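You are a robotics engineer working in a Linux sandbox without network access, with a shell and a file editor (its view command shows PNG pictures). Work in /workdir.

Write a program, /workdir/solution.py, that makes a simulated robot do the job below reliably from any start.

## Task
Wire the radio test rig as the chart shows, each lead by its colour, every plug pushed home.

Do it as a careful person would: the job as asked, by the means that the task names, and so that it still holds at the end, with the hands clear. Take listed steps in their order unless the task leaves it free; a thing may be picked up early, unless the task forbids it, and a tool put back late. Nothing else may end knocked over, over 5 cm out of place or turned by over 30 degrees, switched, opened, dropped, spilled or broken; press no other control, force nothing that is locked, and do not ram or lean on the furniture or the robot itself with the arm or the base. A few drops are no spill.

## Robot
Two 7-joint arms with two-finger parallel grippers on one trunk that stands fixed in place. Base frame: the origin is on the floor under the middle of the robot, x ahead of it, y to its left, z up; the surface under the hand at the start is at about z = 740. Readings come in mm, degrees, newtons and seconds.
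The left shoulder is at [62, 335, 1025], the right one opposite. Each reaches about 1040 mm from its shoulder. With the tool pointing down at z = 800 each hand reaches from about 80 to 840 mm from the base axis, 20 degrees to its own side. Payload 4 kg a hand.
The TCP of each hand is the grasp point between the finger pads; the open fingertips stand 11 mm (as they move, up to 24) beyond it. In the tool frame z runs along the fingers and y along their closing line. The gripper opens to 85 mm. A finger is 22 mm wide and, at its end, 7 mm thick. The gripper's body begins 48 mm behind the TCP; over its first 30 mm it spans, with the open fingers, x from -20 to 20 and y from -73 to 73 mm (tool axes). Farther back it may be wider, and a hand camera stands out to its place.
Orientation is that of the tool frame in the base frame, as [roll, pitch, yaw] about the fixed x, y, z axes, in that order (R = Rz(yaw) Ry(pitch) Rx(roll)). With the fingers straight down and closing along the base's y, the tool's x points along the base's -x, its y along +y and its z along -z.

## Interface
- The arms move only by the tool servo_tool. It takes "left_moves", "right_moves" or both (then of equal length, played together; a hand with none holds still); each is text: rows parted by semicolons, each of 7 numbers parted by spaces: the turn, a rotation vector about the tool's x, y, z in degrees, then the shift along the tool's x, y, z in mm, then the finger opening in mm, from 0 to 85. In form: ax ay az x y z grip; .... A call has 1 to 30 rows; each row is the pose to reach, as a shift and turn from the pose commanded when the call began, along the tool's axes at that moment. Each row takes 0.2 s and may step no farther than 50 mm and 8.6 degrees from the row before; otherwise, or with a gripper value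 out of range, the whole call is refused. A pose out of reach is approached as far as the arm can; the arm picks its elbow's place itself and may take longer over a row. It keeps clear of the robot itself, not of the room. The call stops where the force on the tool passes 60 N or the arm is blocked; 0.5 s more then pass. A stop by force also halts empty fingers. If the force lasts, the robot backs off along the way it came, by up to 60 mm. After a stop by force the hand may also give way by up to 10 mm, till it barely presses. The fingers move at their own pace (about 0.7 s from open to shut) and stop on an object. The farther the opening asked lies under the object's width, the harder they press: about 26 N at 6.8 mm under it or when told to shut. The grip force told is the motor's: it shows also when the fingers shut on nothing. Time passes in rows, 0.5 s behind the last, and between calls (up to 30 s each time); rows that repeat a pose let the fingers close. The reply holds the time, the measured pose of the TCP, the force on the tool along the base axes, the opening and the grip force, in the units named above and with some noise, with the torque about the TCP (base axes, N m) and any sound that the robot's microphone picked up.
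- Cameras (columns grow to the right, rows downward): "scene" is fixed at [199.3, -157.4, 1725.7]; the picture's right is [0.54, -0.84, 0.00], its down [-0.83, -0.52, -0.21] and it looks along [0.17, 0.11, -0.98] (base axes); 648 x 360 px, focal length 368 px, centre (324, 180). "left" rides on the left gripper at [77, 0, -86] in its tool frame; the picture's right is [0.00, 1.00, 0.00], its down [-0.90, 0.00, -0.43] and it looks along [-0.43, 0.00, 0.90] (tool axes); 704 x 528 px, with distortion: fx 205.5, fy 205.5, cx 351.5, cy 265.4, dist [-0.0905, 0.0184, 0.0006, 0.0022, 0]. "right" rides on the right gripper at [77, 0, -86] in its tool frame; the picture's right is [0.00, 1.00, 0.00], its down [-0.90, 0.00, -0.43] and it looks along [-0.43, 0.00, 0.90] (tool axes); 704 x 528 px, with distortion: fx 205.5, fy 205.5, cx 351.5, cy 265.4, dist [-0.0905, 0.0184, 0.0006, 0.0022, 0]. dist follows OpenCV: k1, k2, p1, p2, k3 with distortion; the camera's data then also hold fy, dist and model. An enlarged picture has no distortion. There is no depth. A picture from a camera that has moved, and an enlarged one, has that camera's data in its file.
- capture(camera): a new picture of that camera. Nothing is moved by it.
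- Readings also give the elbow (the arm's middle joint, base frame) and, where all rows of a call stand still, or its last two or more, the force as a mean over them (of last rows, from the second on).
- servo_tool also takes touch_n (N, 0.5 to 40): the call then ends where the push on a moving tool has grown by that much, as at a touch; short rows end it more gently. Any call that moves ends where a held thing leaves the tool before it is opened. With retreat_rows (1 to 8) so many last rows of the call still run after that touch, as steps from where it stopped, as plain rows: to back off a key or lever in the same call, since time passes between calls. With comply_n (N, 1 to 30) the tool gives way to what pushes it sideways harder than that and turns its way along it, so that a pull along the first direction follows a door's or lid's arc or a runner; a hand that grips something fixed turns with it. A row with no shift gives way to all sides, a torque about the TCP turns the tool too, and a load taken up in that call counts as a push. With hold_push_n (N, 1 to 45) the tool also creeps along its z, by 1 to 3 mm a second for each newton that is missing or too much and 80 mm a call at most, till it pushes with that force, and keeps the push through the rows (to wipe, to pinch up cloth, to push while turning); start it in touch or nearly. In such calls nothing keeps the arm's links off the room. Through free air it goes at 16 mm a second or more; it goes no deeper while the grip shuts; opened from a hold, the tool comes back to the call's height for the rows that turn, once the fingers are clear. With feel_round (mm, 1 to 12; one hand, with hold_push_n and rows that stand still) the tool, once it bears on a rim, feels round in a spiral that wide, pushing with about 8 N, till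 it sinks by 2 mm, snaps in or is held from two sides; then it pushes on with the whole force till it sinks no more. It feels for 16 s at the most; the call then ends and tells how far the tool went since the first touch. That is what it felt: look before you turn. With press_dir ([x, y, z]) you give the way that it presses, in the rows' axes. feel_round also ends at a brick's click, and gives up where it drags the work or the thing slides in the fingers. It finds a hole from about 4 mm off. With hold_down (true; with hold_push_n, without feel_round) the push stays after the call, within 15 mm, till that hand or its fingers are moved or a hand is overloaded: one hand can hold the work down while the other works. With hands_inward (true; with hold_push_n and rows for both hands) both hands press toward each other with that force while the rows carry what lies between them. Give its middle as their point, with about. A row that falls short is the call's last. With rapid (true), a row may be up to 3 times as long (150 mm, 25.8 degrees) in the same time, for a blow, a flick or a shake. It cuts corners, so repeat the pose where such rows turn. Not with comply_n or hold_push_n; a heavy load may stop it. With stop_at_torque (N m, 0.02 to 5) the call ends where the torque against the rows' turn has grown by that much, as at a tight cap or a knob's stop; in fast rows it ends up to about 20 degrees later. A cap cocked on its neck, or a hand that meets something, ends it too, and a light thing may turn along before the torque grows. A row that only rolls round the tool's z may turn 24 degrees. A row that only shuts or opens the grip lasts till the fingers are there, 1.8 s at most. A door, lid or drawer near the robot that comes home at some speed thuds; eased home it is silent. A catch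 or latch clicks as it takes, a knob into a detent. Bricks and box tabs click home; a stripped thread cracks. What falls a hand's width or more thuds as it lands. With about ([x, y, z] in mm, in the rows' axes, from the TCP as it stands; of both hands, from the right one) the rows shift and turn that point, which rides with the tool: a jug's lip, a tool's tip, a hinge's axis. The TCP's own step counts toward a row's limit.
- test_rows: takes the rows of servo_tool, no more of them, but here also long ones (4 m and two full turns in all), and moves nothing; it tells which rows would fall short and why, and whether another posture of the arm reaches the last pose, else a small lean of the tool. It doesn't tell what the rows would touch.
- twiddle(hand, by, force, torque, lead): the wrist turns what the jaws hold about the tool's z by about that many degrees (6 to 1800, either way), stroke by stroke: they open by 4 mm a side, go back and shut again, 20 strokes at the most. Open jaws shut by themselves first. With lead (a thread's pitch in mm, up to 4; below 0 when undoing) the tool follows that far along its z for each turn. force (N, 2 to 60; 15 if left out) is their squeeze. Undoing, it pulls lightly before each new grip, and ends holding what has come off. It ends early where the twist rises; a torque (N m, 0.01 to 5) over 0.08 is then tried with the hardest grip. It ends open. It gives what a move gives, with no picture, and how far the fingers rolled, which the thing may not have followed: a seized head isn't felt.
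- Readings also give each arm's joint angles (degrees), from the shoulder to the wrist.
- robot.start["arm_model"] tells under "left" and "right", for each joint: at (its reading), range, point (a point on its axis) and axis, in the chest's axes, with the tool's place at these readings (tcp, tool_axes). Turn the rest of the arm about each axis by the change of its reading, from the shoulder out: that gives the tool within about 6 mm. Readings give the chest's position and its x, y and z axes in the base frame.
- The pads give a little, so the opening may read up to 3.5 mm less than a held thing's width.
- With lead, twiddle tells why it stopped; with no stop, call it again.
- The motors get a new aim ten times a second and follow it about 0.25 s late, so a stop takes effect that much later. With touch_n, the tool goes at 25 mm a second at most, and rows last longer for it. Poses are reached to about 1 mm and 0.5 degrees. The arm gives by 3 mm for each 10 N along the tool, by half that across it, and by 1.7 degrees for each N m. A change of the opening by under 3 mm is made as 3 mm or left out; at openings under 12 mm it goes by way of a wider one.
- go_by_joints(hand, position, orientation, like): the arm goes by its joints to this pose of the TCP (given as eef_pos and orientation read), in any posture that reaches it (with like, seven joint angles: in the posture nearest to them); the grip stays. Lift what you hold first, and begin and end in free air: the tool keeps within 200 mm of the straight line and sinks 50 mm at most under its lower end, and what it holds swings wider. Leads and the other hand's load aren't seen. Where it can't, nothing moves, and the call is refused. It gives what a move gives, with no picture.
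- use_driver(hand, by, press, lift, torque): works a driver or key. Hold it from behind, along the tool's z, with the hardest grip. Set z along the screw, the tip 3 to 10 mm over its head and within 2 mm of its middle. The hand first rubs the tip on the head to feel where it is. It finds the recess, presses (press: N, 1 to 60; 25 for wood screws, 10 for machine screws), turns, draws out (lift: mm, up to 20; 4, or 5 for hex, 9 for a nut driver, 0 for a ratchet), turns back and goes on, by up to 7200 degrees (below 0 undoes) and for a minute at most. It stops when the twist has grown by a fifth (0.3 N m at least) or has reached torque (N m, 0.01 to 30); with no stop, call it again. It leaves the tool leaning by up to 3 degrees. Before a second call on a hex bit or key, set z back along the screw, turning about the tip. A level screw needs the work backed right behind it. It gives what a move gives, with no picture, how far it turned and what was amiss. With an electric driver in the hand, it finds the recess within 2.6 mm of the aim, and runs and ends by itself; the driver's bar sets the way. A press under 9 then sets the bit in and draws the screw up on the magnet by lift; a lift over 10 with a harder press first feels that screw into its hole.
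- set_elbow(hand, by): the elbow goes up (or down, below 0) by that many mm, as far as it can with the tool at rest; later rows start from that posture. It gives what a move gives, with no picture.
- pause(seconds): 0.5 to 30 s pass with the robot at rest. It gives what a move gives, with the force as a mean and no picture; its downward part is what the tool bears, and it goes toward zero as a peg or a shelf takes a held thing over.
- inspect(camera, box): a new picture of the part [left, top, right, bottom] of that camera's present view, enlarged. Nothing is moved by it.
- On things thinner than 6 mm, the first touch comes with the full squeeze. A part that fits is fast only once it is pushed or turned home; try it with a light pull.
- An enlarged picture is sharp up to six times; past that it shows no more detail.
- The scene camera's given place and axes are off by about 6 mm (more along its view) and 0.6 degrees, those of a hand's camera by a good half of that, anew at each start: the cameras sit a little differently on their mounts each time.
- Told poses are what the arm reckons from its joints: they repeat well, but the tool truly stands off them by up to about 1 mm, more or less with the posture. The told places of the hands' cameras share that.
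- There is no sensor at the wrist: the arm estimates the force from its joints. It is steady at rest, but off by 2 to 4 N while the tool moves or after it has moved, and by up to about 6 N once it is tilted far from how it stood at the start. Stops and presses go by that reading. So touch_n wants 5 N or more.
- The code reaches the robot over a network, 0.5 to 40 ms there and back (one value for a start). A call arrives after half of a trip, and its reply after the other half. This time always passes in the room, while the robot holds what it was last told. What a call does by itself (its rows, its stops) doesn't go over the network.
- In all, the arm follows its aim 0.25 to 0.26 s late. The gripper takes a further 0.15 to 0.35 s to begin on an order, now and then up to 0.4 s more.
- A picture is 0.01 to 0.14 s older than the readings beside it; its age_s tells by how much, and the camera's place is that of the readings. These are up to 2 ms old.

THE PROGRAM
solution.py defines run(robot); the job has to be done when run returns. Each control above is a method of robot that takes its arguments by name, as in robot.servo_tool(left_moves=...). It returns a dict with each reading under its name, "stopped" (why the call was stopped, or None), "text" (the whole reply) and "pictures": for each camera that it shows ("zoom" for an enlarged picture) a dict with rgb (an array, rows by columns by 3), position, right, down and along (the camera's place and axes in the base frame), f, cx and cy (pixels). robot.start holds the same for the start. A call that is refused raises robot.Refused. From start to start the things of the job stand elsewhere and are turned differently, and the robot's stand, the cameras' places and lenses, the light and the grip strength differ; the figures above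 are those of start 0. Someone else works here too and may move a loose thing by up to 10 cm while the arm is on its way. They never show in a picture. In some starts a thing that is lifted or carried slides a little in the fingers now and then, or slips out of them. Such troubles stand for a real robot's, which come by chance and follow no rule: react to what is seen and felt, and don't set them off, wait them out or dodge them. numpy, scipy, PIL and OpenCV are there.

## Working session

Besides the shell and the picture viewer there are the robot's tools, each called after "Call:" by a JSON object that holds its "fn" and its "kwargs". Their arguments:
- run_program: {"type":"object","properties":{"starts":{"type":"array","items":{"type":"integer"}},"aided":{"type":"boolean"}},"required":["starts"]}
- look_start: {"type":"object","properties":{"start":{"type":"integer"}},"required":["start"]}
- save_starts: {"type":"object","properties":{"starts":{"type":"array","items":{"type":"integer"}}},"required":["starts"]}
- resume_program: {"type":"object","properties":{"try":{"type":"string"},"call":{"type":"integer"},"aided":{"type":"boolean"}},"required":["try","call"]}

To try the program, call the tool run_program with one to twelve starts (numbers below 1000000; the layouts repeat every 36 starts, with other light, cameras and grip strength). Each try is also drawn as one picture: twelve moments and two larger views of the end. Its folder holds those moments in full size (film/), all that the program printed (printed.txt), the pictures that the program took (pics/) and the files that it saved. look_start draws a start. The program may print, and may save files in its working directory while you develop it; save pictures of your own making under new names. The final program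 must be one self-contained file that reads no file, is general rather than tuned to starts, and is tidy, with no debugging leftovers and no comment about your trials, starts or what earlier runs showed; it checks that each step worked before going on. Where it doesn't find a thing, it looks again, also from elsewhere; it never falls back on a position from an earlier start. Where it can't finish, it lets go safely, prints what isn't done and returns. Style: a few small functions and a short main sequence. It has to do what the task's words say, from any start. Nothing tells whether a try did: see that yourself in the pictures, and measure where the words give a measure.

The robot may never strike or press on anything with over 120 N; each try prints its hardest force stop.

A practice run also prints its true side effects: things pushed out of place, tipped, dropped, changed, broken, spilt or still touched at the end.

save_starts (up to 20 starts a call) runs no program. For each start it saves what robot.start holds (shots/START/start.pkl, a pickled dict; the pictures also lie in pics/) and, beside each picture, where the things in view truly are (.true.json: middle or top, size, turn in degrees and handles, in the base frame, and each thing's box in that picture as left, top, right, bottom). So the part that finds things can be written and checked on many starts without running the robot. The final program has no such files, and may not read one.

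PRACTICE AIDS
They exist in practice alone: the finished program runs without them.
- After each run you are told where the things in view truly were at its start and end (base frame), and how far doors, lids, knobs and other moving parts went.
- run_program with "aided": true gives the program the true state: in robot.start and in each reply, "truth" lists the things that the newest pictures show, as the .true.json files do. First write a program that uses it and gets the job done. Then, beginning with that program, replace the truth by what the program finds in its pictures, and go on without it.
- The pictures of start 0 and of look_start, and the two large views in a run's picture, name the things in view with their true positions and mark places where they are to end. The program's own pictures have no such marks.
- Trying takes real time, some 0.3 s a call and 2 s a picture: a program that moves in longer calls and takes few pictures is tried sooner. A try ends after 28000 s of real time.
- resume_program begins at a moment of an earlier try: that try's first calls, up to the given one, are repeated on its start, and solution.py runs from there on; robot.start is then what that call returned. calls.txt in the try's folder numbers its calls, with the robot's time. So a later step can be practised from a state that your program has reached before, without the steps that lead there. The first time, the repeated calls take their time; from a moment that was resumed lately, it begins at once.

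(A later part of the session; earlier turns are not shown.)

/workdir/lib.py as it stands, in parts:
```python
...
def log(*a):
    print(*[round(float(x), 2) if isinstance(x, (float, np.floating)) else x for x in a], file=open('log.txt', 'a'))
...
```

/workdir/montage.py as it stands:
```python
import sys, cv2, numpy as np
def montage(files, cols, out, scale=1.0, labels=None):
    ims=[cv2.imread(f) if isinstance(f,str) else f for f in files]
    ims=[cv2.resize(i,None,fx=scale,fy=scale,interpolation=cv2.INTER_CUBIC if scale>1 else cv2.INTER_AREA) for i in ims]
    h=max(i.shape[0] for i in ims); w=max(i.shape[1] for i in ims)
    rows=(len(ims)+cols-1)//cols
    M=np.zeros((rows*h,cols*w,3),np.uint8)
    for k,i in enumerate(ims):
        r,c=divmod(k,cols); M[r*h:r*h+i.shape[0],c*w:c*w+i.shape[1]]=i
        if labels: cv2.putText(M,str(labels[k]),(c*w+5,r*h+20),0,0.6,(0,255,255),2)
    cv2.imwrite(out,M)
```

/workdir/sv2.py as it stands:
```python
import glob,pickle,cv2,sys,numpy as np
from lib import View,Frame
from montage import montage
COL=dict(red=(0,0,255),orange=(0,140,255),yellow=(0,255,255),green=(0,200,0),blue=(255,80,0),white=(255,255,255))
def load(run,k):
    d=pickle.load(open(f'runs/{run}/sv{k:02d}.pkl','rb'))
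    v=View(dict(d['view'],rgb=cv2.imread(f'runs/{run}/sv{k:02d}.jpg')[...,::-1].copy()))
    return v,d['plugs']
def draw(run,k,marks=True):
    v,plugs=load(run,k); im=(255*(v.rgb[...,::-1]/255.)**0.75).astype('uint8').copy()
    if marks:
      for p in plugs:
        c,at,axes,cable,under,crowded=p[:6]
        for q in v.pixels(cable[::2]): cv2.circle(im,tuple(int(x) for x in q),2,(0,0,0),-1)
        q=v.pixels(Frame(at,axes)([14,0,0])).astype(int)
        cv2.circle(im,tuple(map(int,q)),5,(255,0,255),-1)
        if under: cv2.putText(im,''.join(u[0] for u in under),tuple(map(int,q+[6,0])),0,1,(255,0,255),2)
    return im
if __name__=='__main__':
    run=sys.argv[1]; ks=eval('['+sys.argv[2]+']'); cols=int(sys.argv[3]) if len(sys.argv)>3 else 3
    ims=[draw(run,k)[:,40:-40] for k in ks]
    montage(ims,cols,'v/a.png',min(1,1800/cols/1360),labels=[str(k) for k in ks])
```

Call:
{"fn": "run_program", "kwargs": {"starts": [1010,2033,3016,4010,5012,6030,7006,8015,9031,10009,11019,12028]}}

```text
start 1010: the program ran to its end; ended at 436 s after 354 calls; force stops 0; side effects: none; picture: runs/018_start1010/film.png
truly, at the start (base frame, mm): yellow lead middle [473.0, -178.0, 742.0]; yellow plug middle [573.0, -161.0, 744.0], turned -98.0 degrees; yellow plug middle [567.0, -203.0, 744.0], turned -98.0 degrees; blue lead middle [466.0, 121.0, 742.0]; blue plug middle [565.0, 102.0, 744.0], turned -113.0 degrees; blue plug middle [548.0, 63.0, 744.0], turned -113.0 degrees; white lead middle [433.0, -377.0, 742.0]; white plug middle [533.0, -379.0, 744.0], turned -103.0 degrees; white plug middle [523.0, -420.0, 744.0], turned -103.0 degrees; green lead middle [413.0, -131.0, 742.0]; green plug middle [511.0, -107.0, 744.0], turned -88.0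 degrees; green plug middle [512.0, -149.0, 744.0], turned -88.0 degrees; red lead middle [438.0, 18.0, 742.0]; red plug middle [538.0, 15.0, 744.0], turned -104.0 degrees; red plug middle [528.0, -26.0, 744.0], turned -104.0 degrees; orange lead middle [473.0, -281.0, 742.0]
truly, at the end (base frame, mm): yellow lead middle [523.0, -28.0, 755.0]; yellow plug middle [608.0, -82.0, 767.0], turned -90.0 degrees; yellow plug middle [608.0, 25.0, 767.0], turned -90.0 degrees; blue lead middle [524.0, -14.0, 752.0]; blue plug middle [608.0, 80.0, 767.0], turned -90.0 degrees; blue plug middle [608.0, -109.0, 767.0], turned -90.0 degrees; white lead middle [527.0, -204.0, 755.0]; white plug middle [608.0, -270.0, 767.0], turned -90.0 degrees; white plug middle [608.0, -136.0, 767.0], turned -90.0 degrees; green lead middle [515.0, -98.0, 752.0]; green plug middle [608.0, -30.0, 767.0], turned -87.0 degrees; green plug middle [607.0, -163.0, 767.0], turned -92.0 degrees; red lead middle [537.0, -285.0, 759.0]; red plug middle [608.0, -380.0, 767.0], turned -90.0 degrees; red plug middle [608.0, -190.0, 767.0], turned -90.0 degrees; orange lead middle [514.0, -271.0, 752.0]
All twelve plugs are home.

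start 2033: the program ran to its end; ended at 435 s after 348 calls; force stops 0; side effects: none; picture: runs/018_start2033/film.png
truly, at the start (base frame, mm): yellow lead middle [326.0, -225.0, 743.0]; yellow plug middle [406.0, -162.0, 744.0], turned -63.0 degrees; yellow plug middle [422.0, -200.0, 744.0], turned -64.0 degrees; blue lead middle [375.0, 84.0, 742.0]; blue plug middle [473.0, 107.0, 744.0], turned -89.0 degrees; blue plug middle [474.0, 65.0, 744.0], turned -89.0 degrees; white lead middle [365.0, -423.0, 742.0]; white plug middle [438.0, -354.0, 744.0], turned -58.0 degrees; white plug middle [460.0, -390.0, 744.0], turned -58.0 degrees; green lead middle [340.0, -101.0, 742.0]; green plug middle [425.0, -76.0, 744.0], turned -96.0 degrees; green plug middle [450.0, -121.0, 744.0], turned -88.0 degrees; red lead middle [282.0, -54.0, 742.0]; red plug middle [384.0, -63.0, 744.0], turned -106.0 degrees; red plug middle [366.0, -107.0, 744.0], turned -104.0 degrees; orange lead middle [390.0, -221.0, 742.0]
truly, at the end (base frame, mm): yellow lead middle [424.0, -30.0, 753.0]; yellow plug middle [508.0, -82.0, 767.0], turned -90.0 degrees; yellow plug middle [508.0, 25.0, 767.0], turned -90.0 degrees; blue lead middle [436.0, -14.0, 758.0]; blue plug middle [508.0, -109.0, 767.0], turned -90.0 degrees; blue plug middle [508.0, 80.0, 767.0], turned -90.0 degrees; white lead middle [427.0, -204.0, 753.0]; white plug middle [508.0, -270.0, 767.0], turned -90.0 degrees; white plug middle [508.0, -136.0, 767.0], turned -90.0 degrees; green lead middle [416.0, -96.0, 754.0]; green plug middle [508.0, -30.0, 767.0], turned -90.0 degrees; green plug middle [508.0, -163.0, 767.0], turned -90.0 degrees; red lead middle [435.0, -285.0,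 762.0]; red plug middle [508.0, -380.0, 767.0], turned -90.0 degrees; red plug middle [508.0, -190.0, 767.0], turned -90.0 degrees; orange lead middle [424.0, -270.0, 751.0]
All twelve plugs are home.

start 3016: the program ran to its end; ended at 856 s after 673 calls; force stops 0; side effects: orange lead a is still touched; picture: runs/018_start3016/film.png
truly, at the start (base frame, mm): yellow lead middle [301.0, -171.0, 742.0]; yellow plug middle [400.0, -157.0, 744.0], turned -94.0 degrees; yellow plug middle [397.0, -199.0, 744.0], turned -94.0 degrees; blue lead middle [309.0, 99.0, 742.0]; blue plug middle [408.0, 112.0, 744.0], turned -95.0 degrees; blue plug middle [405.0, 70.0, 744.0], turned -95.0 degrees; white lead middle [337.0, -410.0, 742.0]; white plug middle [433.0, -384.0, 744.0], turned -87.0 degrees; white plug middle [436.0, -425.0, 744.0], turned -87.0 degrees; green lead middle [275.0, -111.0, 743.0]; green plug middle [371.0, -81.0, 744.0], turned -85.0 degrees; green plug middle [374.0, -123.0, 744.0], turned -84.0 degrees; red lead middle [331.0, -86.0, 742.0]; red plug middle [426.0, -53.0, 744.0], turned -83.0 degrees; red plug middle [431.0, -95.0, 744.0], turned -83.0 degrees; orange lead middle [321.0, -283.0, 742.0]
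truly, at the end (base frame, mm): yellow lead middle [278.0, -137.0, 742.0]; yellow plug middle [380.0, -149.0, 744.0], turned -102.0 degrees; yellow plug middle [363.0, -177.0, 744.0], turned -109.0 degrees; blue lead middle [388.0, -14.0, 757.0]; blue plug middle [458.0, -109.0, 767.0], turned -90.0 degrees; blue plug middle [458.0, 80.0, 767.0], turned -90.0 degrees; white lead middle [337.0, -410.0, 742.0]; white plug middle [433.0, -384.0, 744.0], turned -87.0 degrees; white plug middle [436.0, -425.0, 744.0], turned -87.0 degrees; green lead middle [390.0, -121.0, 755.0]; green plug middle [419.0, -115.0, 745.0], turned -28.0 degrees; green plug middle [458.0, -30.0, 767.0], turned 90.0 degrees; red lead middle [431.0, -250.0, 758.0]; red plug middle [456.0, -377.0, 767.0], turned -104.0 degrees; red plug middle [372.0, -164.0, 744.0], turned -109.0 degrees; orange lead middle [292.0, -286.0, 750.0]
Not plugged in: 1, 3, 4, 5, 6, ELEVATOR, THROTTLE

start 4010: the program ran to its end; ended at 892 s after 731 calls; force stops 0; side effects: none; picture: runs/018_start4010/film.png
truly, at the start (base frame, mm): yellow lead middle [518.0, -59.0, 742.0]; yellow plug middle [616.0, -77.0, 744.0], turned -112.0 degrees; yellow plug middle [601.0, -116.0, 744.0], turned -112.0 degrees; blue lead middle [463.0, 183.0, 742.0]; blue plug middle [562.0, 169.0, 744.0], turned -110.0 degrees; blue plug middle [548.0, 130.0, 744.0], turned -110.0 degrees; white lead middle [580.0, -270.0, 742.0]; white plug middle [679.0, -283.0, 744.0], turned -109.0 degrees; white plug middle [665.0, -322.0, 744.0], turned -109.0 degrees; green lead middle [587.0, -54.0, 743.0]; green plug middle [666.0, -43.0, 744.0], turned -63.0 degrees; green plug middle [685.0, -80.0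, 744.0], turned -63.0 degrees; red lead middle [490.0, 71.0, 742.0]; red plug middle [590.0, 86.0, 744.0], turned -94.0 degrees; red plug middle [587.0, 44.0, 744.0], turned -94.0 degrees; orange lead middle [593.0, -195.0, 742.0]
truly, at the end (base frame, mm): yellow lead middle [600.0, -36.0, 759.0]; yellow plug middle [627.0, 20.0, 747.0], turned -101.0 degrees; yellow plug middle [614.0, 54.0, 748.0], turned -38.0 degrees; blue lead middle [622.0, 89.0, 753.0]; blue plug middle [708.0, 180.0, 767.0], turned -90.0 degrees; blue plug middle [707.0, -8.0, 767.0], turned -95.0 degrees; white lead middle [636.0, -99.0, 752.0]; white plug middle [708.0, -169.0, 767.0], turned -91.0 degrees; white plug middle [707.0, -36.0, 768.0], turned -91.0 degrees; green lead middle [599.0, 3.0, 760.0]; green plug middle [708.0, 70.0, 767.0], turned -90.0 degrees; green plug middle [649.0, -52.0, 747.0], turned -62.0 degrees; red lead middle [641.0, -144.0, 758.0]; red plug middle [706.0, -276.0, 767.0], turned 70.0 degrees; red plug middle [706.0, -88.0, 767.0], turned -101.0 degrees; orange lead middle [646.0, -123.0, 755.0]
Not plugged in: ELEVATOR

start 5012: the program ran to its end; ended at 563 s after 464 calls; force stops 0; side effects: none; picture: runs/018_start5012/film.png
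truly, at the start (base frame, mm): yellow lead middle [406.0, -76.0, 743.0]; yellow plug middle [506.0, -77.0, 744.0], turned -102.0 degrees; yellow plug middle [497.0, -118.0, 744.0], turned -102.0 degrees; blue lead middle [447.0, 136.0, 742.0]; blue plug middle [527.0, 197.0, 744.0], turned -65.0 degrees; blue plug middle [544.0, 158.0, 744.0], turned -65.0 degrees; white lead middle [403.0, -292.0, 742.0]; white plug middle [480.0, -228.0, 744.0], turned -62.0 degrees; white plug middle [500.0, -265.0, 744.0], turned -62.0 degrees; green lead middle [403.0, -4.0, 742.0]; green plug middle [503.0, -3.0, 745.0], turned -101.0 degrees; green plug middle [495.0, -43.0, 744.0], turned -102.0 degrees; red lead middle [487.0, 0.0, 742.0]; red plug middle [587.0, 8.0, 744.0], turned -98.0 degrees; red plug middle [582.0, -34.0, 744.0], turned -98.0 degrees; orange lead middle [475.0, -71.0, 742.0]
truly, at the end (base frame, mm): yellow lead middle [524.0, 70.0, 752.0]; yellow plug middle [608.0, 18.0, 767.0], turned -90.0 degrees; yellow plug middle [608.0, 125.0, 767.0], turned -90.0 degrees; blue lead middle [536.0, 86.0, 757.0]; blue plug middle [608.0, -10.0, 767.0], turned -90.0 degrees; blue plug middle [608.0, 180.0, 767.0], turned -90.0 degrees; white lead middle [527.0, -103.0, 755.0]; white plug middle [608.0, -170.0, 767.0], turned -90.0 degrees; white plug middle [608.0, -36.0, 767.0], turned -90.0 degrees; green lead middle [528.0, 4.0, 754.0]; green plug middle [608.0, -63.0, 767.0], turned -90.0 degrees; green plug middle [608.0, 70.0, 767.0], turned -90.0 degrees; red lead middle [538.0, -176.0, 757.0]; red plug middle [608.0, -279.0, 767.0], turned -93.0 degrees; red plug middle [608.0, -90.0, 767.0], turned -90.0 degrees; orange lead middle [525.0, -176.0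, 752.0]
All twelve plugs are home.

start 6030: the program ran to its end; ended at 461 s after 356 calls; force stops 0; side effects: none; picture: runs/018_start6030/film.png
truly, at the start (base frame, mm): yellow lead middle [290.0, -97.0, 742.0]; yellow plug middle [383.0, -86.0, 744.0], turned -85.0 degrees; yellow plug middle [387.0, -127.0, 744.0], turned -85.0 degrees; blue lead middle [303.0, 172.0, 743.0]; blue plug middle [402.0, 194.0, 744.0], turned -89.0 degrees; blue plug middle [400.0, 153.0, 744.0], turned -91.0 degrees; white lead middle [248.0, -273.0, 742.0]; white plug middle [347.0, -256.0, 744.0], turned -92.0 degrees; white plug middle [345.0, -298.0, 744.0], turned -92.0 degrees; green lead middle [331.0, -13.0, 742.0]; green plug middle [431.0, -1.0, 744.0], turned -95.0 degrees; green plug middle [427.0, -43.0, 744.0], turned -95.0 degrees; red lead middle [273.0, 120.0, 742.0]; red plug middle [369.0, 113.0, 744.0], turned -107.0 degrees; red plug middle [365.0, 73.0, 744.0], turned -107.0 degrees; orange lead middle [244.0, -152.0, 742.0]
truly, at the end (base frame, mm): yellow lead middle [376.0, 75.0, 754.0]; yellow plug middle [458.0, 18.0, 767.0], turned -90.0 degrees; yellow plug middle [458.0, 125.0, 767.0], turned -90.0 degrees; blue lead middle [408.0, 47.0, 757.0]; blue plug middle [458.0, 180.0, 767.0], turned -90.0 degrees; blue plug middle [458.0, -9.0, 767.0], turned -90.0 degrees; white lead middle [376.0, -103.0, 756.0]; white plug middle [458.0, -170.0, 767.0], turned -90.0 degrees; white plug middle [458.0, -36.0, 767.0], turned -90.0 degrees; green lead middle [366.0, 4.0, 752.0]; green plug middle [458.0, 70.0, 767.0], turned -90.0 degrees; green plug middle [458.0, -63.0, 767.0], turned -90.0 degrees; red lead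 middle [415.0, -148.0, 762.0]; red plug middle [458.0, -280.0, 767.0], turned -90.0 degrees; red plug middle [458.0, -91.0, 767.0], turned -90.0 degrees; orange lead middle [364.0, -174.0, 751.0]
All twelve plugs are home.

start 7006: the program ran to its end; ended at 857 s after 718 calls; force stops 0; side effects: none; picture: runs/018_start7006/film.png
truly, at the start (base frame, mm): yellow lead middle [355.0, -131.0, 742.0]; yellow plug middle [430.0, -65.0, 744.0], turned -61.0 degrees; yellow plug middle [450.0, -102.0, 744.0], turned -61.0 degrees; blue lead middle [339.0, 197.0, 742.0]; blue plug middle [439.0, 196.0, 744.0], turned -103.0 degrees; blue plug middle [430.0, 155.0, 744.0], turned -103.0 degrees; white lead middle [242.0, -221.0, 741.0]; white plug middle [334.0, -184.0, 745.0], turned -80.0 degrees; white plug middle [342.0, -225.0, 744.0], turned -80.0 degrees; green lead middle [334.0, -33.0, 742.0]; green plug middle [421.0, 17.0, 744.0], turned -72.0 degrees; green plug middle [434.0, -23.0, 744.0], turned -72.0 degrees; red lead middle [414.0, 41.0, 742.0]; red plug middle [481.0, 10.0, 744.0], turned -89.0 degrees; red plug middle [481.0, -32.0, 744.0], turned -89.0 degrees; orange lead middle [317.0, -180.0, 760.0]
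truly, at the end (base frame, mm): yellow lead middle [438.0, 7.0, 764.0]; yellow plug middle [417.0, -32.0, 746.0], turned 98.0 degrees; yellow plug middle [506.0, 123.0, 767.0], turned -80.0 degrees; blue lead middle [422.0, 74.0, 755.0]; blue plug middle [507.0, 180.0, 767.0], turned -89.0 degrees; blue plug middle [505.0, -9.0, 767.0], turned -93.0 degrees; white lead middle [409.0, -112.0, 766.0]; white plug middle [508.0, -170.0, 767.0], turned -90.0 degrees; white plug middle [467.0, -52.0, 749.0], turned -115.0 degrees; green lead middle [441.0, 8.0, 761.0]; green plug middle [507.0, -62.0, 767.0], turned -94.0 degrees; green plug middle [508.0, 70.0, 767.0], turned -90.0 degrees; red lead middle [445.0, -184.0, 770.0]; red plug middle [508.0, -280.0, 767.0], turned -90.0 degrees; red plug middle [508.0, -90.0, 766.0], turned -90.0 degrees; orange lead middle [427.0, -181.0, 763.0]
Not plugged in: 1, 3

start 8015: the program ran to its end; ended at 916 s after 826 calls; force stops 1, the hardest at 68 N; side effects: none; picture: runs/018_start8015/film.png
truly, at the start (base frame, mm): yellow lead middle [349.0, -94.0, 742.0]; yellow plug middle [442.0, -57.0, 744.0], turned -80.0 degrees; yellow plug middle [449.0, -98.0, 744.0], turned -80.0 degrees; blue lead middle [437.0, 90.0, 742.0]; blue plug middle [531.0, 122.0, 744.0], turned -80.0 degrees; blue plug middle [538.0, 80.0, 744.0], turned -80.0 degrees; white lead middle [440.0, -358.0, 742.0]; white plug middle [512.0, -289.0, 744.0], turned -58.0 degrees; white plug middle [535.0, -324.0, 744.0], turned -58.0 degrees; green lead middle [413.0, -39.0, 742.0]; green plug middle [513.0, -33.0, 744.0], turned -101.0 degrees; green plug middle [505.0, -75.0, 744.0], turned -101.0 degrees; red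 lead middle [360.0, 18.0, 742.0]; red plug middle [450.0, 62.0, 744.0], turned -76.0 degrees; red plug middle [460.0, 21.0, 744.0], turned -76.0 degrees; orange lead middle [360.0, -241.0, 742.0]
truly, at the end (base frame, mm): yellow lead middle [472.0, 18.0, 756.0]; yellow plug middle [555.0, -33.0, 767.0], turned -90.0 degrees; yellow plug middle [558.0, 75.0, 767.0], turned -90.0 degrees; blue lead middle [481.0, 12.0, 757.0]; blue plug middle [558.0, 130.0, 767.0], turned -89.0 degrees; blue plug middle [557.0, -60.0, 767.0], turned -88.0 degrees; white lead middle [497.0, -114.0, 763.0]; white plug middle [558.0, -220.0, 767.0], turned -90.0 degrees; white plug middle [558.0, -86.0, 767.0], turned -90.0 degrees; green lead middle [407.0, -31.0, 755.0]; green plug middle [558.0, 19.0, 767.0], turned -85.0 degrees; green plug middle [253.0, -35.0, 712.0], turned 139.0 degrees; red lead middle [487.0, -235.0, 756.0]; red plug middle [558.0, -330.0, 767.0], turned -90.0 degrees; red plug middle [558.0, -140.0, 767.0], turned -90.0 degrees; orange lead middle [465.0, -219.0, 750.0]
Not plugged in: 4

start 9031: the program ran to its end; ended at 504 s after 408 calls; force stops 0; side effects: none; picture: runs/018_start9031/film.png
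truly, at the start (base frame, mm): yellow lead middle [257.0, -71.0, 742.0]; yellow plug middle [357.0, -73.0, 744.0], turned -103.0 degrees; yellow plug middle [348.0, -114.0, 744.0], turned -103.0 degrees; blue lead middle [335.0, 187.0, 742.0]; blue plug middle [435.0, 192.0, 744.0], turned -99.0 degrees; blue plug middle [429.0, 151.0, 744.0], turned -99.0 degrees; white lead middle [340.0, -211.0, 743.0]; white plug middle [431.0, -252.0, 744.0], turned -126.0 degrees; white plug middle [406.0, -286.0, 744.0], turned -126.0 degrees; green lead middle [322.0, -25.0, 742.0]; green plug middle [405.0, 17.0, 744.0], turned -61.0 degrees; green plug middle [425.0, -20.0, 744.0], turned -61.0 degrees; red lead middle [267.0, 151.0, 742.0]; red plug middle [359.0, 111.0, 744.0], turned -126.0 degrees; red plug middle [334.0, 77.0, 744.0], turned -126.0 degrees; orange lead middle [335.0, -222.0, 743.0]
truly, at the end (base frame, mm): yellow lead middle [374.0, 69.0, 754.0]; yellow plug middle [458.0, 18.0, 767.0], turned -90.0 degrees; yellow plug middle [458.0, 125.0, 767.0], turned -90.0 degrees; blue lead middle [373.0, 86.0, 755.0]; blue plug middle [458.0, 180.0, 767.0], turned -90.0 degrees; blue plug middle [458.0, -10.0, 767.0], turned -90.0 degrees; white lead middle [393.0, -115.0, 761.0]; white plug middle [458.0, -36.0, 767.0], turned -90.0 degrees; white plug middle [458.0, -170.0, 767.0], turned -90.0 degrees; green lead middle [368.0, 14.0, 751.0]; green plug middle [458.0, 70.0, 767.0], turned -90.0 degrees; green plug middle [458.0, -63.0, 767.0], turned -90.0 degrees; red lead middle [388.0, -186.0, 758.0]; red plug middle [458.0, -280.0, 767.0], turned -90.0 degrees; red plug middle [458.0, -90.0, 767.0], turned -90.0 degrees; orange lead middle [385.0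, -138.0, 757.0]
All twelve plugs are home.

start 10009: the program ran to its end; ended at 575 s after 463 calls; force stops 0; side effects: none; picture: runs/018_start10009/film.png
truly, at the start (base frame, mm): yellow lead middle [469.0, -91.0, 742.0]; yellow plug middle [567.0, -73.0, 744.0], turned -91.0 degrees; yellow plug middle [566.0, -115.0, 744.0], turned -91.0 degrees; blue lead middle [410.0, 146.0, 742.0]; blue plug middle [503.0, 183.0, 744.0], turned -81.0 degrees; blue plug middle [510.0, 142.0, 744.0], turned -81.0 degrees; white lead middle [395.0, -247.0, 742.0]; white plug middle [494.0, -234.0, 744.0], turned -95.0 degrees; white plug middle [490.0, -276.0, 744.0], turned -95.0 degrees; green lead middle [417.0, -35.0, 742.0]; green plug middle [503.0, 15.0, 744.0], turned -71.0 degrees; green plug middle [517.0, -24.0, 744.0], turned -71.0 degrees; red lead middle [454.0, 90.0, 742.0]; red plug middle [552.0, 110.0, 744.0], turned -91.0 degrees; red plug middle [551.0, 68.0, 744.0], turned -91.0 degrees; orange lead middle [382.0, -168.0, 742.0]
truly, at the end (base frame, mm): yellow lead middle [522.0, 45.0, 753.0]; yellow plug middle [608.0, 125.0, 767.0], turned -90.0 degrees; yellow plug middle [608.0, 18.0, 767.0], turned -90.0 degrees; blue lead middle [523.0, 86.0, 754.0]; blue plug middle [608.0, 180.0, 767.0], turned -90.0 degrees; blue plug middle [608.0, -9.0, 767.0], turned -90.0 degrees; white lead middle [527.0, -103.0, 754.0]; white plug middle [608.0, -170.0, 767.0], turned -90.0 degrees; white plug middle [608.0, -36.0, 767.0], turned -90.0 degrees; green lead middle [519.0, 9.0, 753.0]; green plug middle [608.0, 70.0, 767.0], turned -90.0 degrees; green plug middle [608.0, -63.0, 767.0], turned -90.0 degrees; red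 lead middle [537.0, -185.0, 759.0]; red plug middle [608.0, -280.0, 767.0], turned -90.0 degrees; red plug middle [608.0, -90.0, 767.0], turned -90.0 degrees; orange lead middle [514.0, -170.0, 752.0]
All twelve plugs are home.

start 11019: the program ran to its end; ended at 699 s after 571 calls; force stops 0; side effects: none; picture: runs/018_start11019/film.png
truly, at the start (base frame, mm): yellow lead middle [434.0, -67.0, 742.0]; yellow plug middle [533.0, -59.0, 744.0], turned -98.0 degrees; yellow plug middle [527.0, -100.0, 744.0], turned -98.0 degrees; blue lead middle [363.0, 141.0, 742.0]; blue plug middle [448.0, 194.0, 744.0], turned -70.0 degrees; blue plug middle [462.0, 154.0, 744.0], turned -70.0 degrees; white lead middle [436.0, -250.0, 742.0]; white plug middle [536.0, -238.0, 744.0], turned -95.0 degrees; white plug middle [532.0, -280.0, 744.0], turned -95.0 degrees; green lead middle [417.0, -5.0, 742.0]; green plug middle [515.0, 13.0, 744.0], turned -91.0 degrees; green plug middle [514.0, -29.0, 744.0], turned -91.0 degrees; red lead middle [420.0, 94.0, 742.0]; red plug middle [517.0, 119.0, 744.0], turned -88.0 degrees; red plug middle [519.0, 77.0, 744.0], turned -88.0 degrees; orange lead middle [359.0, -108.0, 742.0]
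truly, at the end (base frame, mm): yellow lead middle [479.0, 59.0, 757.0]; yellow plug middle [558.0, 17.0, 767.0], turned -90.0 degrees; yellow plug middle [558.0, 125.0, 767.0], turned -90.0 degrees; blue lead middle [488.0, 86.0, 757.0]; blue plug middle [558.0, -9.0, 767.0], turned -90.0 degrees; blue plug middle [558.0, 180.0, 767.0], turned -90.0 degrees; white lead middle [478.0, -104.0, 753.0]; white plug middle [558.0, -170.0, 767.0], turned -90.0 degrees; white plug middle [558.0, -36.0, 767.0], turned -89.0 degrees; green lead middle [467.0, -3.0, 752.0]; green plug middle [558.0, 70.0, 767.0], turned -90.0 degrees; green plug middle [558.0, -63.0, 767.0], turned -90.0 degrees; red lead middle [493.0, -157.0, 753.0]; red plug middle [558.0, -280.0, 767.0], turned -90.0 degrees; red plug middle [558.0, -90.0, 767.0], turned -90.0 degrees; orange lead middle [476.0, -160.0, 751.0]
All twelve plugs are home.

start 12028: the program ran to its end; ended at 874 s after 715 calls; force stops 0; side effects: none; picture: runs/018_start12028/film.png
truly, at the start (base frame, mm): yellow lead middle [442.0, -96.0, 742.0]; yellow plug middle [543.0, -81.0, 744.0], turned -93.0 degrees; yellow plug middle [537.0, -123.0, 744.0], turned -93.0 degrees; blue lead middle [346.0, 91.0, 743.0]; blue plug middle [412.0, 167.0, 744.0], turned -52.0 degrees; blue plug middle [431.0, 139.0, 745.0], turned -53.0 degrees; white lead middle [410.0, -261.0, 742.0]; white plug middle [507.0, -237.0, 744.0], turned -88.0 degrees; white plug middle [509.0, -279.0, 744.0], turned -88.0 degrees; green lead middle [382.0, -27.0, 742.0]; green plug middle [471.0, 19.0, 744.0], turned -74.0 degrees; green plug middle [482.0, -21.0, 744.0], turned -74.0 degrees; red lead middle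 [424.0, 75.0, 742.0]; red plug middle [523.0, 91.0, 744.0], turned -93.0 degrees; red plug middle [521.0, 49.0, 744.0], turned -94.0 degrees; orange lead middle [360.0, -130.0, 743.0]
truly, at the end (base frame, mm): yellow lead middle [525.0, 57.0, 763.0]; yellow plug middle [557.0, 123.0, 767.0], turned -82.0 degrees; yellow plug middle [557.0, 19.0, 767.0], turned -98.0 degrees; blue lead middle [346.0, 90.0, 742.0]; blue plug middle [412.0, 167.0, 744.0], turned -51.0 degrees; blue plug middle [432.0, 138.0, 744.0], turned -47.0 degrees; white lead middle [457.0, -166.0, 748.0]; white plug middle [520.0, -230.0, 744.0], turned -140.0 degrees; white plug middle [558.0, -170.0, 767.0], turned -90.0 degrees; green lead middle [516.0, -11.0, 762.0]; green plug middle [556.0, 68.0, 767.0], turned 99.0 degrees; green plug middle [558.0, -63.0, 767.0], turned -90.0 degrees; red lead middle [521.0, -142.0, 769.0]; red plug middle [558.0, -280.0, 767.0], turned -92.0 degrees; red plug middle [558.0, -90.0, 767.0], turned -90.0 degrees; orange lead middle [483.0, -148.0, 753.0]
Not plugged in: 2, 3, AILERON, RUDDER
```

```bash
cd /workdir; cat > lg.sh <<'EOF'
grep -E "^(survey|DRAG|PLAN|TROUBLE|   mv|NOTE|  push True|  push False False)" runs/$1/log.txt | sed -E 's/time_s: [0-9.]+//; s/  +/ /g; s/\(right hand\)|\(left hand\)//; s/the force on the tool changed by as much as/touch/; s/(left|right) hand out of reach, approached as far as the arm can/OOR/; s/PLAN ([a-z])[a-z]+ ([A-Z0-9]{1,3})[A-Z]* ([lr])[a-z]+ /\1>\2 \3/; s/survey /#/; s/ \[[-0-9. ]+\]$//; s/TROUBLE the (fingers |plug )?/!!/; s/mv (l|r)[a-z]+ [0-9.]+ \[[-0-9. ]+\]/mv/; s/DRAG ([a-z])[a-z]+ ([lr])[a-z]+ [0-9]+ [-0-9]+/DRAG \1/; s/\. / /g; s/\.\]/]/g' | cut -c1-${2:-110} | tr '\n' ' ' | sed 's/  */ /g'; echo
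EOF
for s in 3016 4010 7006 8015 12028; do echo "== $s"; sh lg.sh 018_start$s; done
```

```text
== 3016
#1 o>6 r2 #2 o>GEA r2 #3 DRAG y [-61 -50] [-161 -70] !!did not close on the cable alone #4 DRAG y [-62 -50] [-162 -70] !!did not close on the cable alone #5 DRAG y [-62 -50] [-162 -70] !!did not close on the cable alone #6 r>5 r8 #7 r>BAT r8 #8 b>AIL r8 #9 b>2 r8 #10 DRAG g [-72 -20] [-82 20] mv short 2 F [-1 0 4] w 13.2 5 : touch [] !!did not close on the cable alone #11 DRAG g [-100 -21] [-110 9] #12 DRAG y [-65 -25] [-95 55] mv short 76 F [-1 -3 2] w 1.6 17 : touch [] !!right hand did not get to its place #13 g>4 r2 !!did not close on the plug alone #14 DRAG g [-121 20] [-111 -20] #15 #16 g>4 r2 !!did not close on the plug alone #17 #18 DRAG g [-124 4] [-104 -26] #19 DRAG y [-65 -25] [-95 25] mv short 3 F [-0 -2 5] w 12.8 5 : touch [] !!did not close on the cable alone #20 #21 g>4 r2 !!did not close on the plug alone #22 DRAG y [-52 -37] [-92 33] #23 DRAG g [-26 54] [-96 94] #24 g>RUD r8 #25 g>4 r8 !!did not close on the plug alone #26 DRAG g [-60 28] [-90 38] mv short 3 F [-0 -0 3] w 13.2 5 : touch [] !!did not close on the cable alone #27 g>4 r8 !!green plug is no longer where it lay #28 DRAG g [-52 30] [-82 40] #29 g>4 r8 !!did not close on the plug alone #30 DRAG g [-114 44] [-64 34] mv short 42 F [-2 -2 1] w 0.8 8 : touch ['heard: pop'] !!right hand did not get to its place #31 DRAG r [-13 -45] [-53 -95] #32 r>5 r8 #33 DRAG g [-79 27] [-49 -13] mv short 24 F [-2 -0 1] w 1.6 9 : touch ['heard: pop, pop'] !!right hand did not get to its place #34 DRAG o [-13 -95] [ -53 -105] #35 DRAG o [ -32 -108] [-52 -58] #36 DRAG o [-45 -53] [-75 -83] #37 o>6 r2 #38 DRAG g [-76 -52] [-46 -22] #39 DRAG g [-48 -31] [-78 19] mv short 2 F [-1 -1 -0] w 85.2 ['heard: pop'] #40 #41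 #42 DRAG g [-66 -38] [-45 2] mv short 5 F [-1 -1 2] w 0.8 15 : touch [] !!right hand did not get to its place #43 #44 #45 DRAG g [-58 -33] [-48 7] !!did not close on the cable alone #46 #47 #48 DRAG g [-58 -33] [-48 7] #49 #50 #51 DRAG r [-101 -12] [-81 -62] mv short 3 F [-2 -2 3] w 12.8 5 : touch [] !!did not close on the cable alone 
== 4010
#1 g>RUD l8 #2 g>4 r8 #3 y>1 l8 #4 y>ELE l8 #5 o>6 r8 #6 o>GEA r8 #7 w>THR r8 #8 w>3 r8 #9 r>5 r8 #10 r>BAT r8 mv short 2 F [-1 -0 -0] w 11.9 ['heard: pop, pop'] #11 b>AIL l8 #12 #13 #14 b>2 l8 #15 #16 #17 y>1 r14 !!did not close on the plug alone mv short 5 F [ 4 -0 2] w 1.7 3 : touch [] #18 DRAG y [-93 -39] [-103 11] mv short 89 F [ 0 -0 -1] w 1.4 7 : touch ['heard: pop'] !!right hand did not get to its place mv short 1 F [ 1 -2 1] w 84.7 ['heard: pop'] #19 r>BAT r8 !!did not close on the plug alone #20 DRAG r [ -90 -185] [-120 -185] #21 w>THR r8 #22 r>BAT r8 !!red plug is no longer where it lay #23 DRAG r [-198 -188] [-118 -188] #24 r>BAT r8 !!did not close on the plug alone #25 DRAG r [-120 -189] [ -80 -209] !!did not close on the cable alone #26 r>BAT r8 mv short 2 F [ 7 0 -1] w 11.9 7 : touch [] #27 y>1 r14 !!did not close on the plug alone #28 y>1 r14 mv short 9 F [ 0 -0 -0] w 0.0 6 : touch [] push False False [-9.74 0.32 -1.06] !!has slipped out #29 DRAG y [-31 64] [-111 54] !!did not close on the cable alone #30 DRAG y [-44 60] [-104 60] !!did not close on the cable alone #31 DRAG y [-46 61] [-106 62] !!did not close on the cable alone #32 DRAG y [-53 64] [-113 64] !!did not close on the cable alone #33 DRAG y [-54 65] [-114 65] !!did not close on the cable alone #34 DRAG y [-36 8] [-106 58] !!did not close on the cable alone #35 y>1 l8 mv short 5 F [-0 -1 2] w 17.3 4 : touch w [] !!met something beside the plug #36 DRAG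 y [-31 5] [-101 55] !!did not close on the cable alone #37 DRAG y [-59 61] [-109 61] !!did not close on the cable alone #38 y>1 r14 mv short 12 F [-1 -2 1] w 16.7 4 : touch [] !!met something beside the plug #39 DRAG y [-58 60] [-108 60] !!did not close on the cable alone #40 DRAG y [-33 2] [-103 62] !!did not close on the cable alone #41 DRAG y [-59 59] [-109 59] mv short 18 F [ 3 -1 0] w 0.7 21 : touch [] !!right hand did not get to its place mv short 2 F [ 0 -1 -2] w 16.7 ['heard: pop'] #42 g>RUD l8 #43 y>1 l8 #44 DRAG y [-42 31] [-82 131] mv short 6 F [-0 -2 4] w 12.9 4 : touch [] mv short 54 F [ 4 -1 -1] w 1.4 22 : touch [] !!right hand did not get to its place mv short 0 F [ 2 -2 -1] w 17.3 ['heard: pop'] mv short 2 F [ 2 0 -1] w 17.3 ['heard: pop'] 
== 7006
#1 y>1 l8 #2 y>ELE l8 #3 o>6 r8 #4 o>GEA r8 #5 r>5 r8 #6 #7 #8 DRAG r [-14 56] [-64 -44] #9 r>BAT r8 #10 b>AIL l8 #11 b>2 l8 #12 g>4 l8 #13 DRAG g [-39 30] [-79 41] #14 g>RUD l8 mv short 4 F [2 0 1] w 12.2 ['heard: pop'] #15 DRAG g [-19 22] [-49 2] mv short 9 F [2 0 1] w 12.8 4 : touch w [] !!did not close on the cable alone #16 DRAG g [-22 23] [-52 13] mv short 15 F [-2 2 5] w 12.5 4 : touch w [] !!did not close on the cable alone #17 g>4 l8 mv short 17 F [-2 0 0] w 17.9 3 : touch w [] !!met something beside the plug #18 w>THR r2 #19 w>3 r8 #20 DRAG g [-21 21] [-81 11] mv short 3 F [ 1 -1 4] w 12.5 5 : touch ['heard: pop'] !!did not close on the cable alone #21 DRAG g [-22 21] [-82 11] #22 g>RUD r8 mv short 4 F [ 2 1 -1] w 12.2 9 : touch [] push False False [-3.62 0.24 -1.27] mv short 13 F [-0 -1 0] w 12.2 2 : it sank and bears again, or is held from two ['the right tool went since t push True True [0.71 0.18 0.2 ] #23 g>4 r8 mv short 2 F [ 3 -0 -2] w 12.2 ['heard: pop'] push False False [-3.83 0.65 -1.38] mv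 short 8 F [ 2 0 -1] w 0.3 2 : it sank and bears again, or is held from two ['the right tool went since the push True False [-7.1 2 4.34] !!did not go home #24 #25 #26 g>4 r8 push False False [ 0.22 0.03 -1.53] mv short 13 F [ 1 0 -1] w 12.2 2 : it sank and bears again, or is held from two ['the right tool went since t push True False [-0.03 0.09 -1.16] !!did not go home #27 #28 DRAG g [-82 -17] [-122 -17] #29 #30 g>4 r8 #31 #32 DRAG y [-70 18] [-110 38] mv short 2 F [1 0 4] w 13.4 5 : touch ['heard: pop'] mv short 11 F [ 2 1 -1] w 1.6 17 : touch [] !!right hand did not get to its place mv short 6 F [ 2 -0 -0] w 1.6 3 : touch [] #33 y>1 r8 mv short 6 F [ 2 -0 2] w 16.6 4 : touch [] !!met something beside the plug #34 #35 #36 DRAG y [-99 3] [-89 93] mv short 3 F [0 0 3] w 12.8 5 : touch [] !!did not close on the cable alone #37 #38 #39 y>1 r8 !!did not close on the plug alone #40 #41 #42 DRAG y [-100 5] [-120 35] mv short 122 F [1 0 0] w 1.6 7 : touch ['heard: pop'] !!right hand did not get to its place mv short 11 F [ 3 2 -1] w 1.6 9 : touch [] #43 #44 #45 g>RUD r8 mv short 7 F [ 1 -1 -1] w 12.2 9 : touch [] push False False [-7.34 1.39 -3.57] !!has slipped #46 #47 #48 g>RUD r8 #49 #50 #51 
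== 8015
#1 g>4 l8 #2 g>RUD l8 #3 o>GEA r8 #4 o>6 r8 #5 w>THR r8 #6 DRAG w [ -23 -179] [ -73 -109] mv short 36 F [-1 -0 0] w 0.7 8 : touch ['heard: pop'] !!right hand did not get to its place #7 w>THR r8 #8 DRAG w [ -21 -177] [ -61 -107] #9 DRAG w [ -22 -112] [-52 -42] #10 DRAG w [-42 -68] [-62 -38] #11 w>3 r8 #12 r>5 r8 #13 r>BAT r8 #14 #15 b>AIL r8 #16 #17 b>2 r8 #18 y>1 r8 #19 y>ELE r8 mv short 1 F [ 0 -2 -1] w 12.1 ['heard: pop, pop'] #20 #21 #22 w>3 r8 mv short 4 F [-1 -2 4] w 17.3 4 : touch [] !!met something beside the plug #23 #24 #25 DRAG w [-92 1] [-122 -9] #26 w>3 r8 #27 DRAG w [-46 49] [-66 -11] !!did not close on the cable alone #28 DRAG w [-40 48] [-60 -12] !!did not close on the cable alone #29 w>THR r8 mv short 1 F [ 2 -1 8] w 0.7 ['heard: pop'] !!did not close on the plug alone #30 #31 #32 DRAG y [-4 63] [-134 43] mv short 4 F [-0 -4 3] w 12.4 5 : touch [] mv short 42 F [ 1 1 -0] w 1.3 23 : touch [] !!right hand did not get to its place mv short 3 F [ 0 -2 -1] w 85.1 ['heard: pop'] #33 #34 #35 g>RUD r8 #36 #37 DRAG w [-62 66] [-72 16] mv short 36 F [-1 2 4] w 2.3 12 : the force on the tool passed its limit at 6 [] !!right hand did not get to its place #38 #39 #40 y>1 r8 !!did not close on the plug alone #41 DRAG w [-49 47] [-69 -13] mv short 2 F [-1 -0 -1] w 84.8 ['heard: pop'] #42 #43 #44 DRAG y [-101 11] [-61 71] #45 #46 #47 w>THR r8 mv short 9 F [-4 -2 2] w 12.1 7 : touch [] push False False [-8.83 0.91 0.37] mv short 12 F [-0 -1 -0] w 12.1 2 : it sank and bears again, or is held from two ['the right tool went since push True False [-4.63 0.5 3.39] !!did not go home #48 #49 #50 w>THR r8 #51 #52 #53 y>1 r8 mv short 6 F [ 1 2 -1] w 16.7 4 : touch [] !!met something beside the plug #54 #55 #56 DRAG y [-67 45] [-67 85] #57 #58 #59 y>1 r8 mv short 4 F [-0 -1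 0] w 16.7 4 : touch [] !!met something beside the plug #60 #61 #62 DRAG y [-77 67] [-67 107] #63 #64 #65 y>1 r8 mv short 2 F [ 6 1 -3] w 12.1 8 : touch [] #66 #67 #68 
== 12028
#1 g>4 l8 #2 #3 g>RUD l8 #4 y>1 l8 #5 DRAG y [-16 -32] [-96 68] mv short 1 F [2 2 0] w 2.0 ['heard: pop'] #6 DRAG g [-42 70] [-82 10] mv short 9 F [3 1 1] w 13.2 4 : touch w [] !!did not close on the cable alone #7 DRAG g [-41 69] [-81 9] mv short 9 F [ 3 -0 1] w 13.2 4 : touch w [] !!did not close on the cable alone #8 g>4 l8 #9 DRAG y [-48 85] [-88 175] mv short 17 F [ 5 -0 -0] w 0.7 29 : touch [] !!left hand did not get to its place mv short 3 F [ 1 -0 -1] w 16.8 ['heard: pop'] #10 DRAG g [-27 117] [-57 67] #11 #12 DRAG g [-57 79] [-77 109] #13 DRAG g [-72 115] [-112 75] mv short 20 F [3 1 2] w 1.7 12 : touch ['heard: pop'] !!left hand did not get to its place #14 #15 y>ELE l8 #16 o>6 l8 #17 o>GEA r8 mv short 2 F [-2 -0 2] w 11.9 ['heard: pop'] #18 DRAG y [-113 -80] [-104 20] #19 DRAG y [-109 -0] [-109 60] #20 #21 #22 DRAG y [-103 56] [-103 26] #23 DRAG y [-147 -16] [-107 54] !!did not close on the cable alone #24 DRAG y [-142 -10] [-102 60] #25 DRAG y [-140 -10] [-130 50] #26 #27 DRAG y [-118 4] [-108 64] !!did not close on the cable alone #28 DRAG y [-116 12] [-106 62] !!did not close on the cable alone #29 DRAG y [-115 18] [-106 68] !!did not close on the cable alone #30 DRAG y [-115 24] [-105 64] #31 #32 DRAG y [-90 33] [-100 73] !!did not close on the cable alone #33 #34 DRAG y [-91 36] [-101 66] !!did not close on the cable alone #35 #36 y>1 r8 #37 g>RUD r8 #38 DRAG g [-57 70] [-97 -0] #39 g>4 r8 #40 w>THR r8 #41 DRAG w [ -39 -189] [ -79 -179] mv short 0 F [0 0 2] w 0.7 ['heard: pop'] #42 w>THR r8 #43 DRAG w [ -40 -184] [ -80 -174] !!did not close on the cable alone #44 w>3 r8 mv short 6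 F [-1 -0 5] w 17.2 4 : touch [] !!met something beside the plug #45 r>5 r8 #46 DRAG r [-34 142] [-54 52] #47 DRAG r [-34 143] [-53 53] mv short 1 F [0 2 2] w 1.7 ['heard: pop'] #48 r>BAT r8 #49 #50 g>RUD r8 mv short 3 F [-6 -0 3] w 11.9 10 : touch [] 
```

```bash
cd /workdir && python3 sv2.py 018_start3016 "1,3,6,8,10,11,12,13,16" 3 && cp v/a.png v/a1.png && python3 sv2.py 018_start4010 "1,3,5,7,9,10,11,17,19" 3 && cp v/a.png v/a2.png
```

```text
(no output)
```

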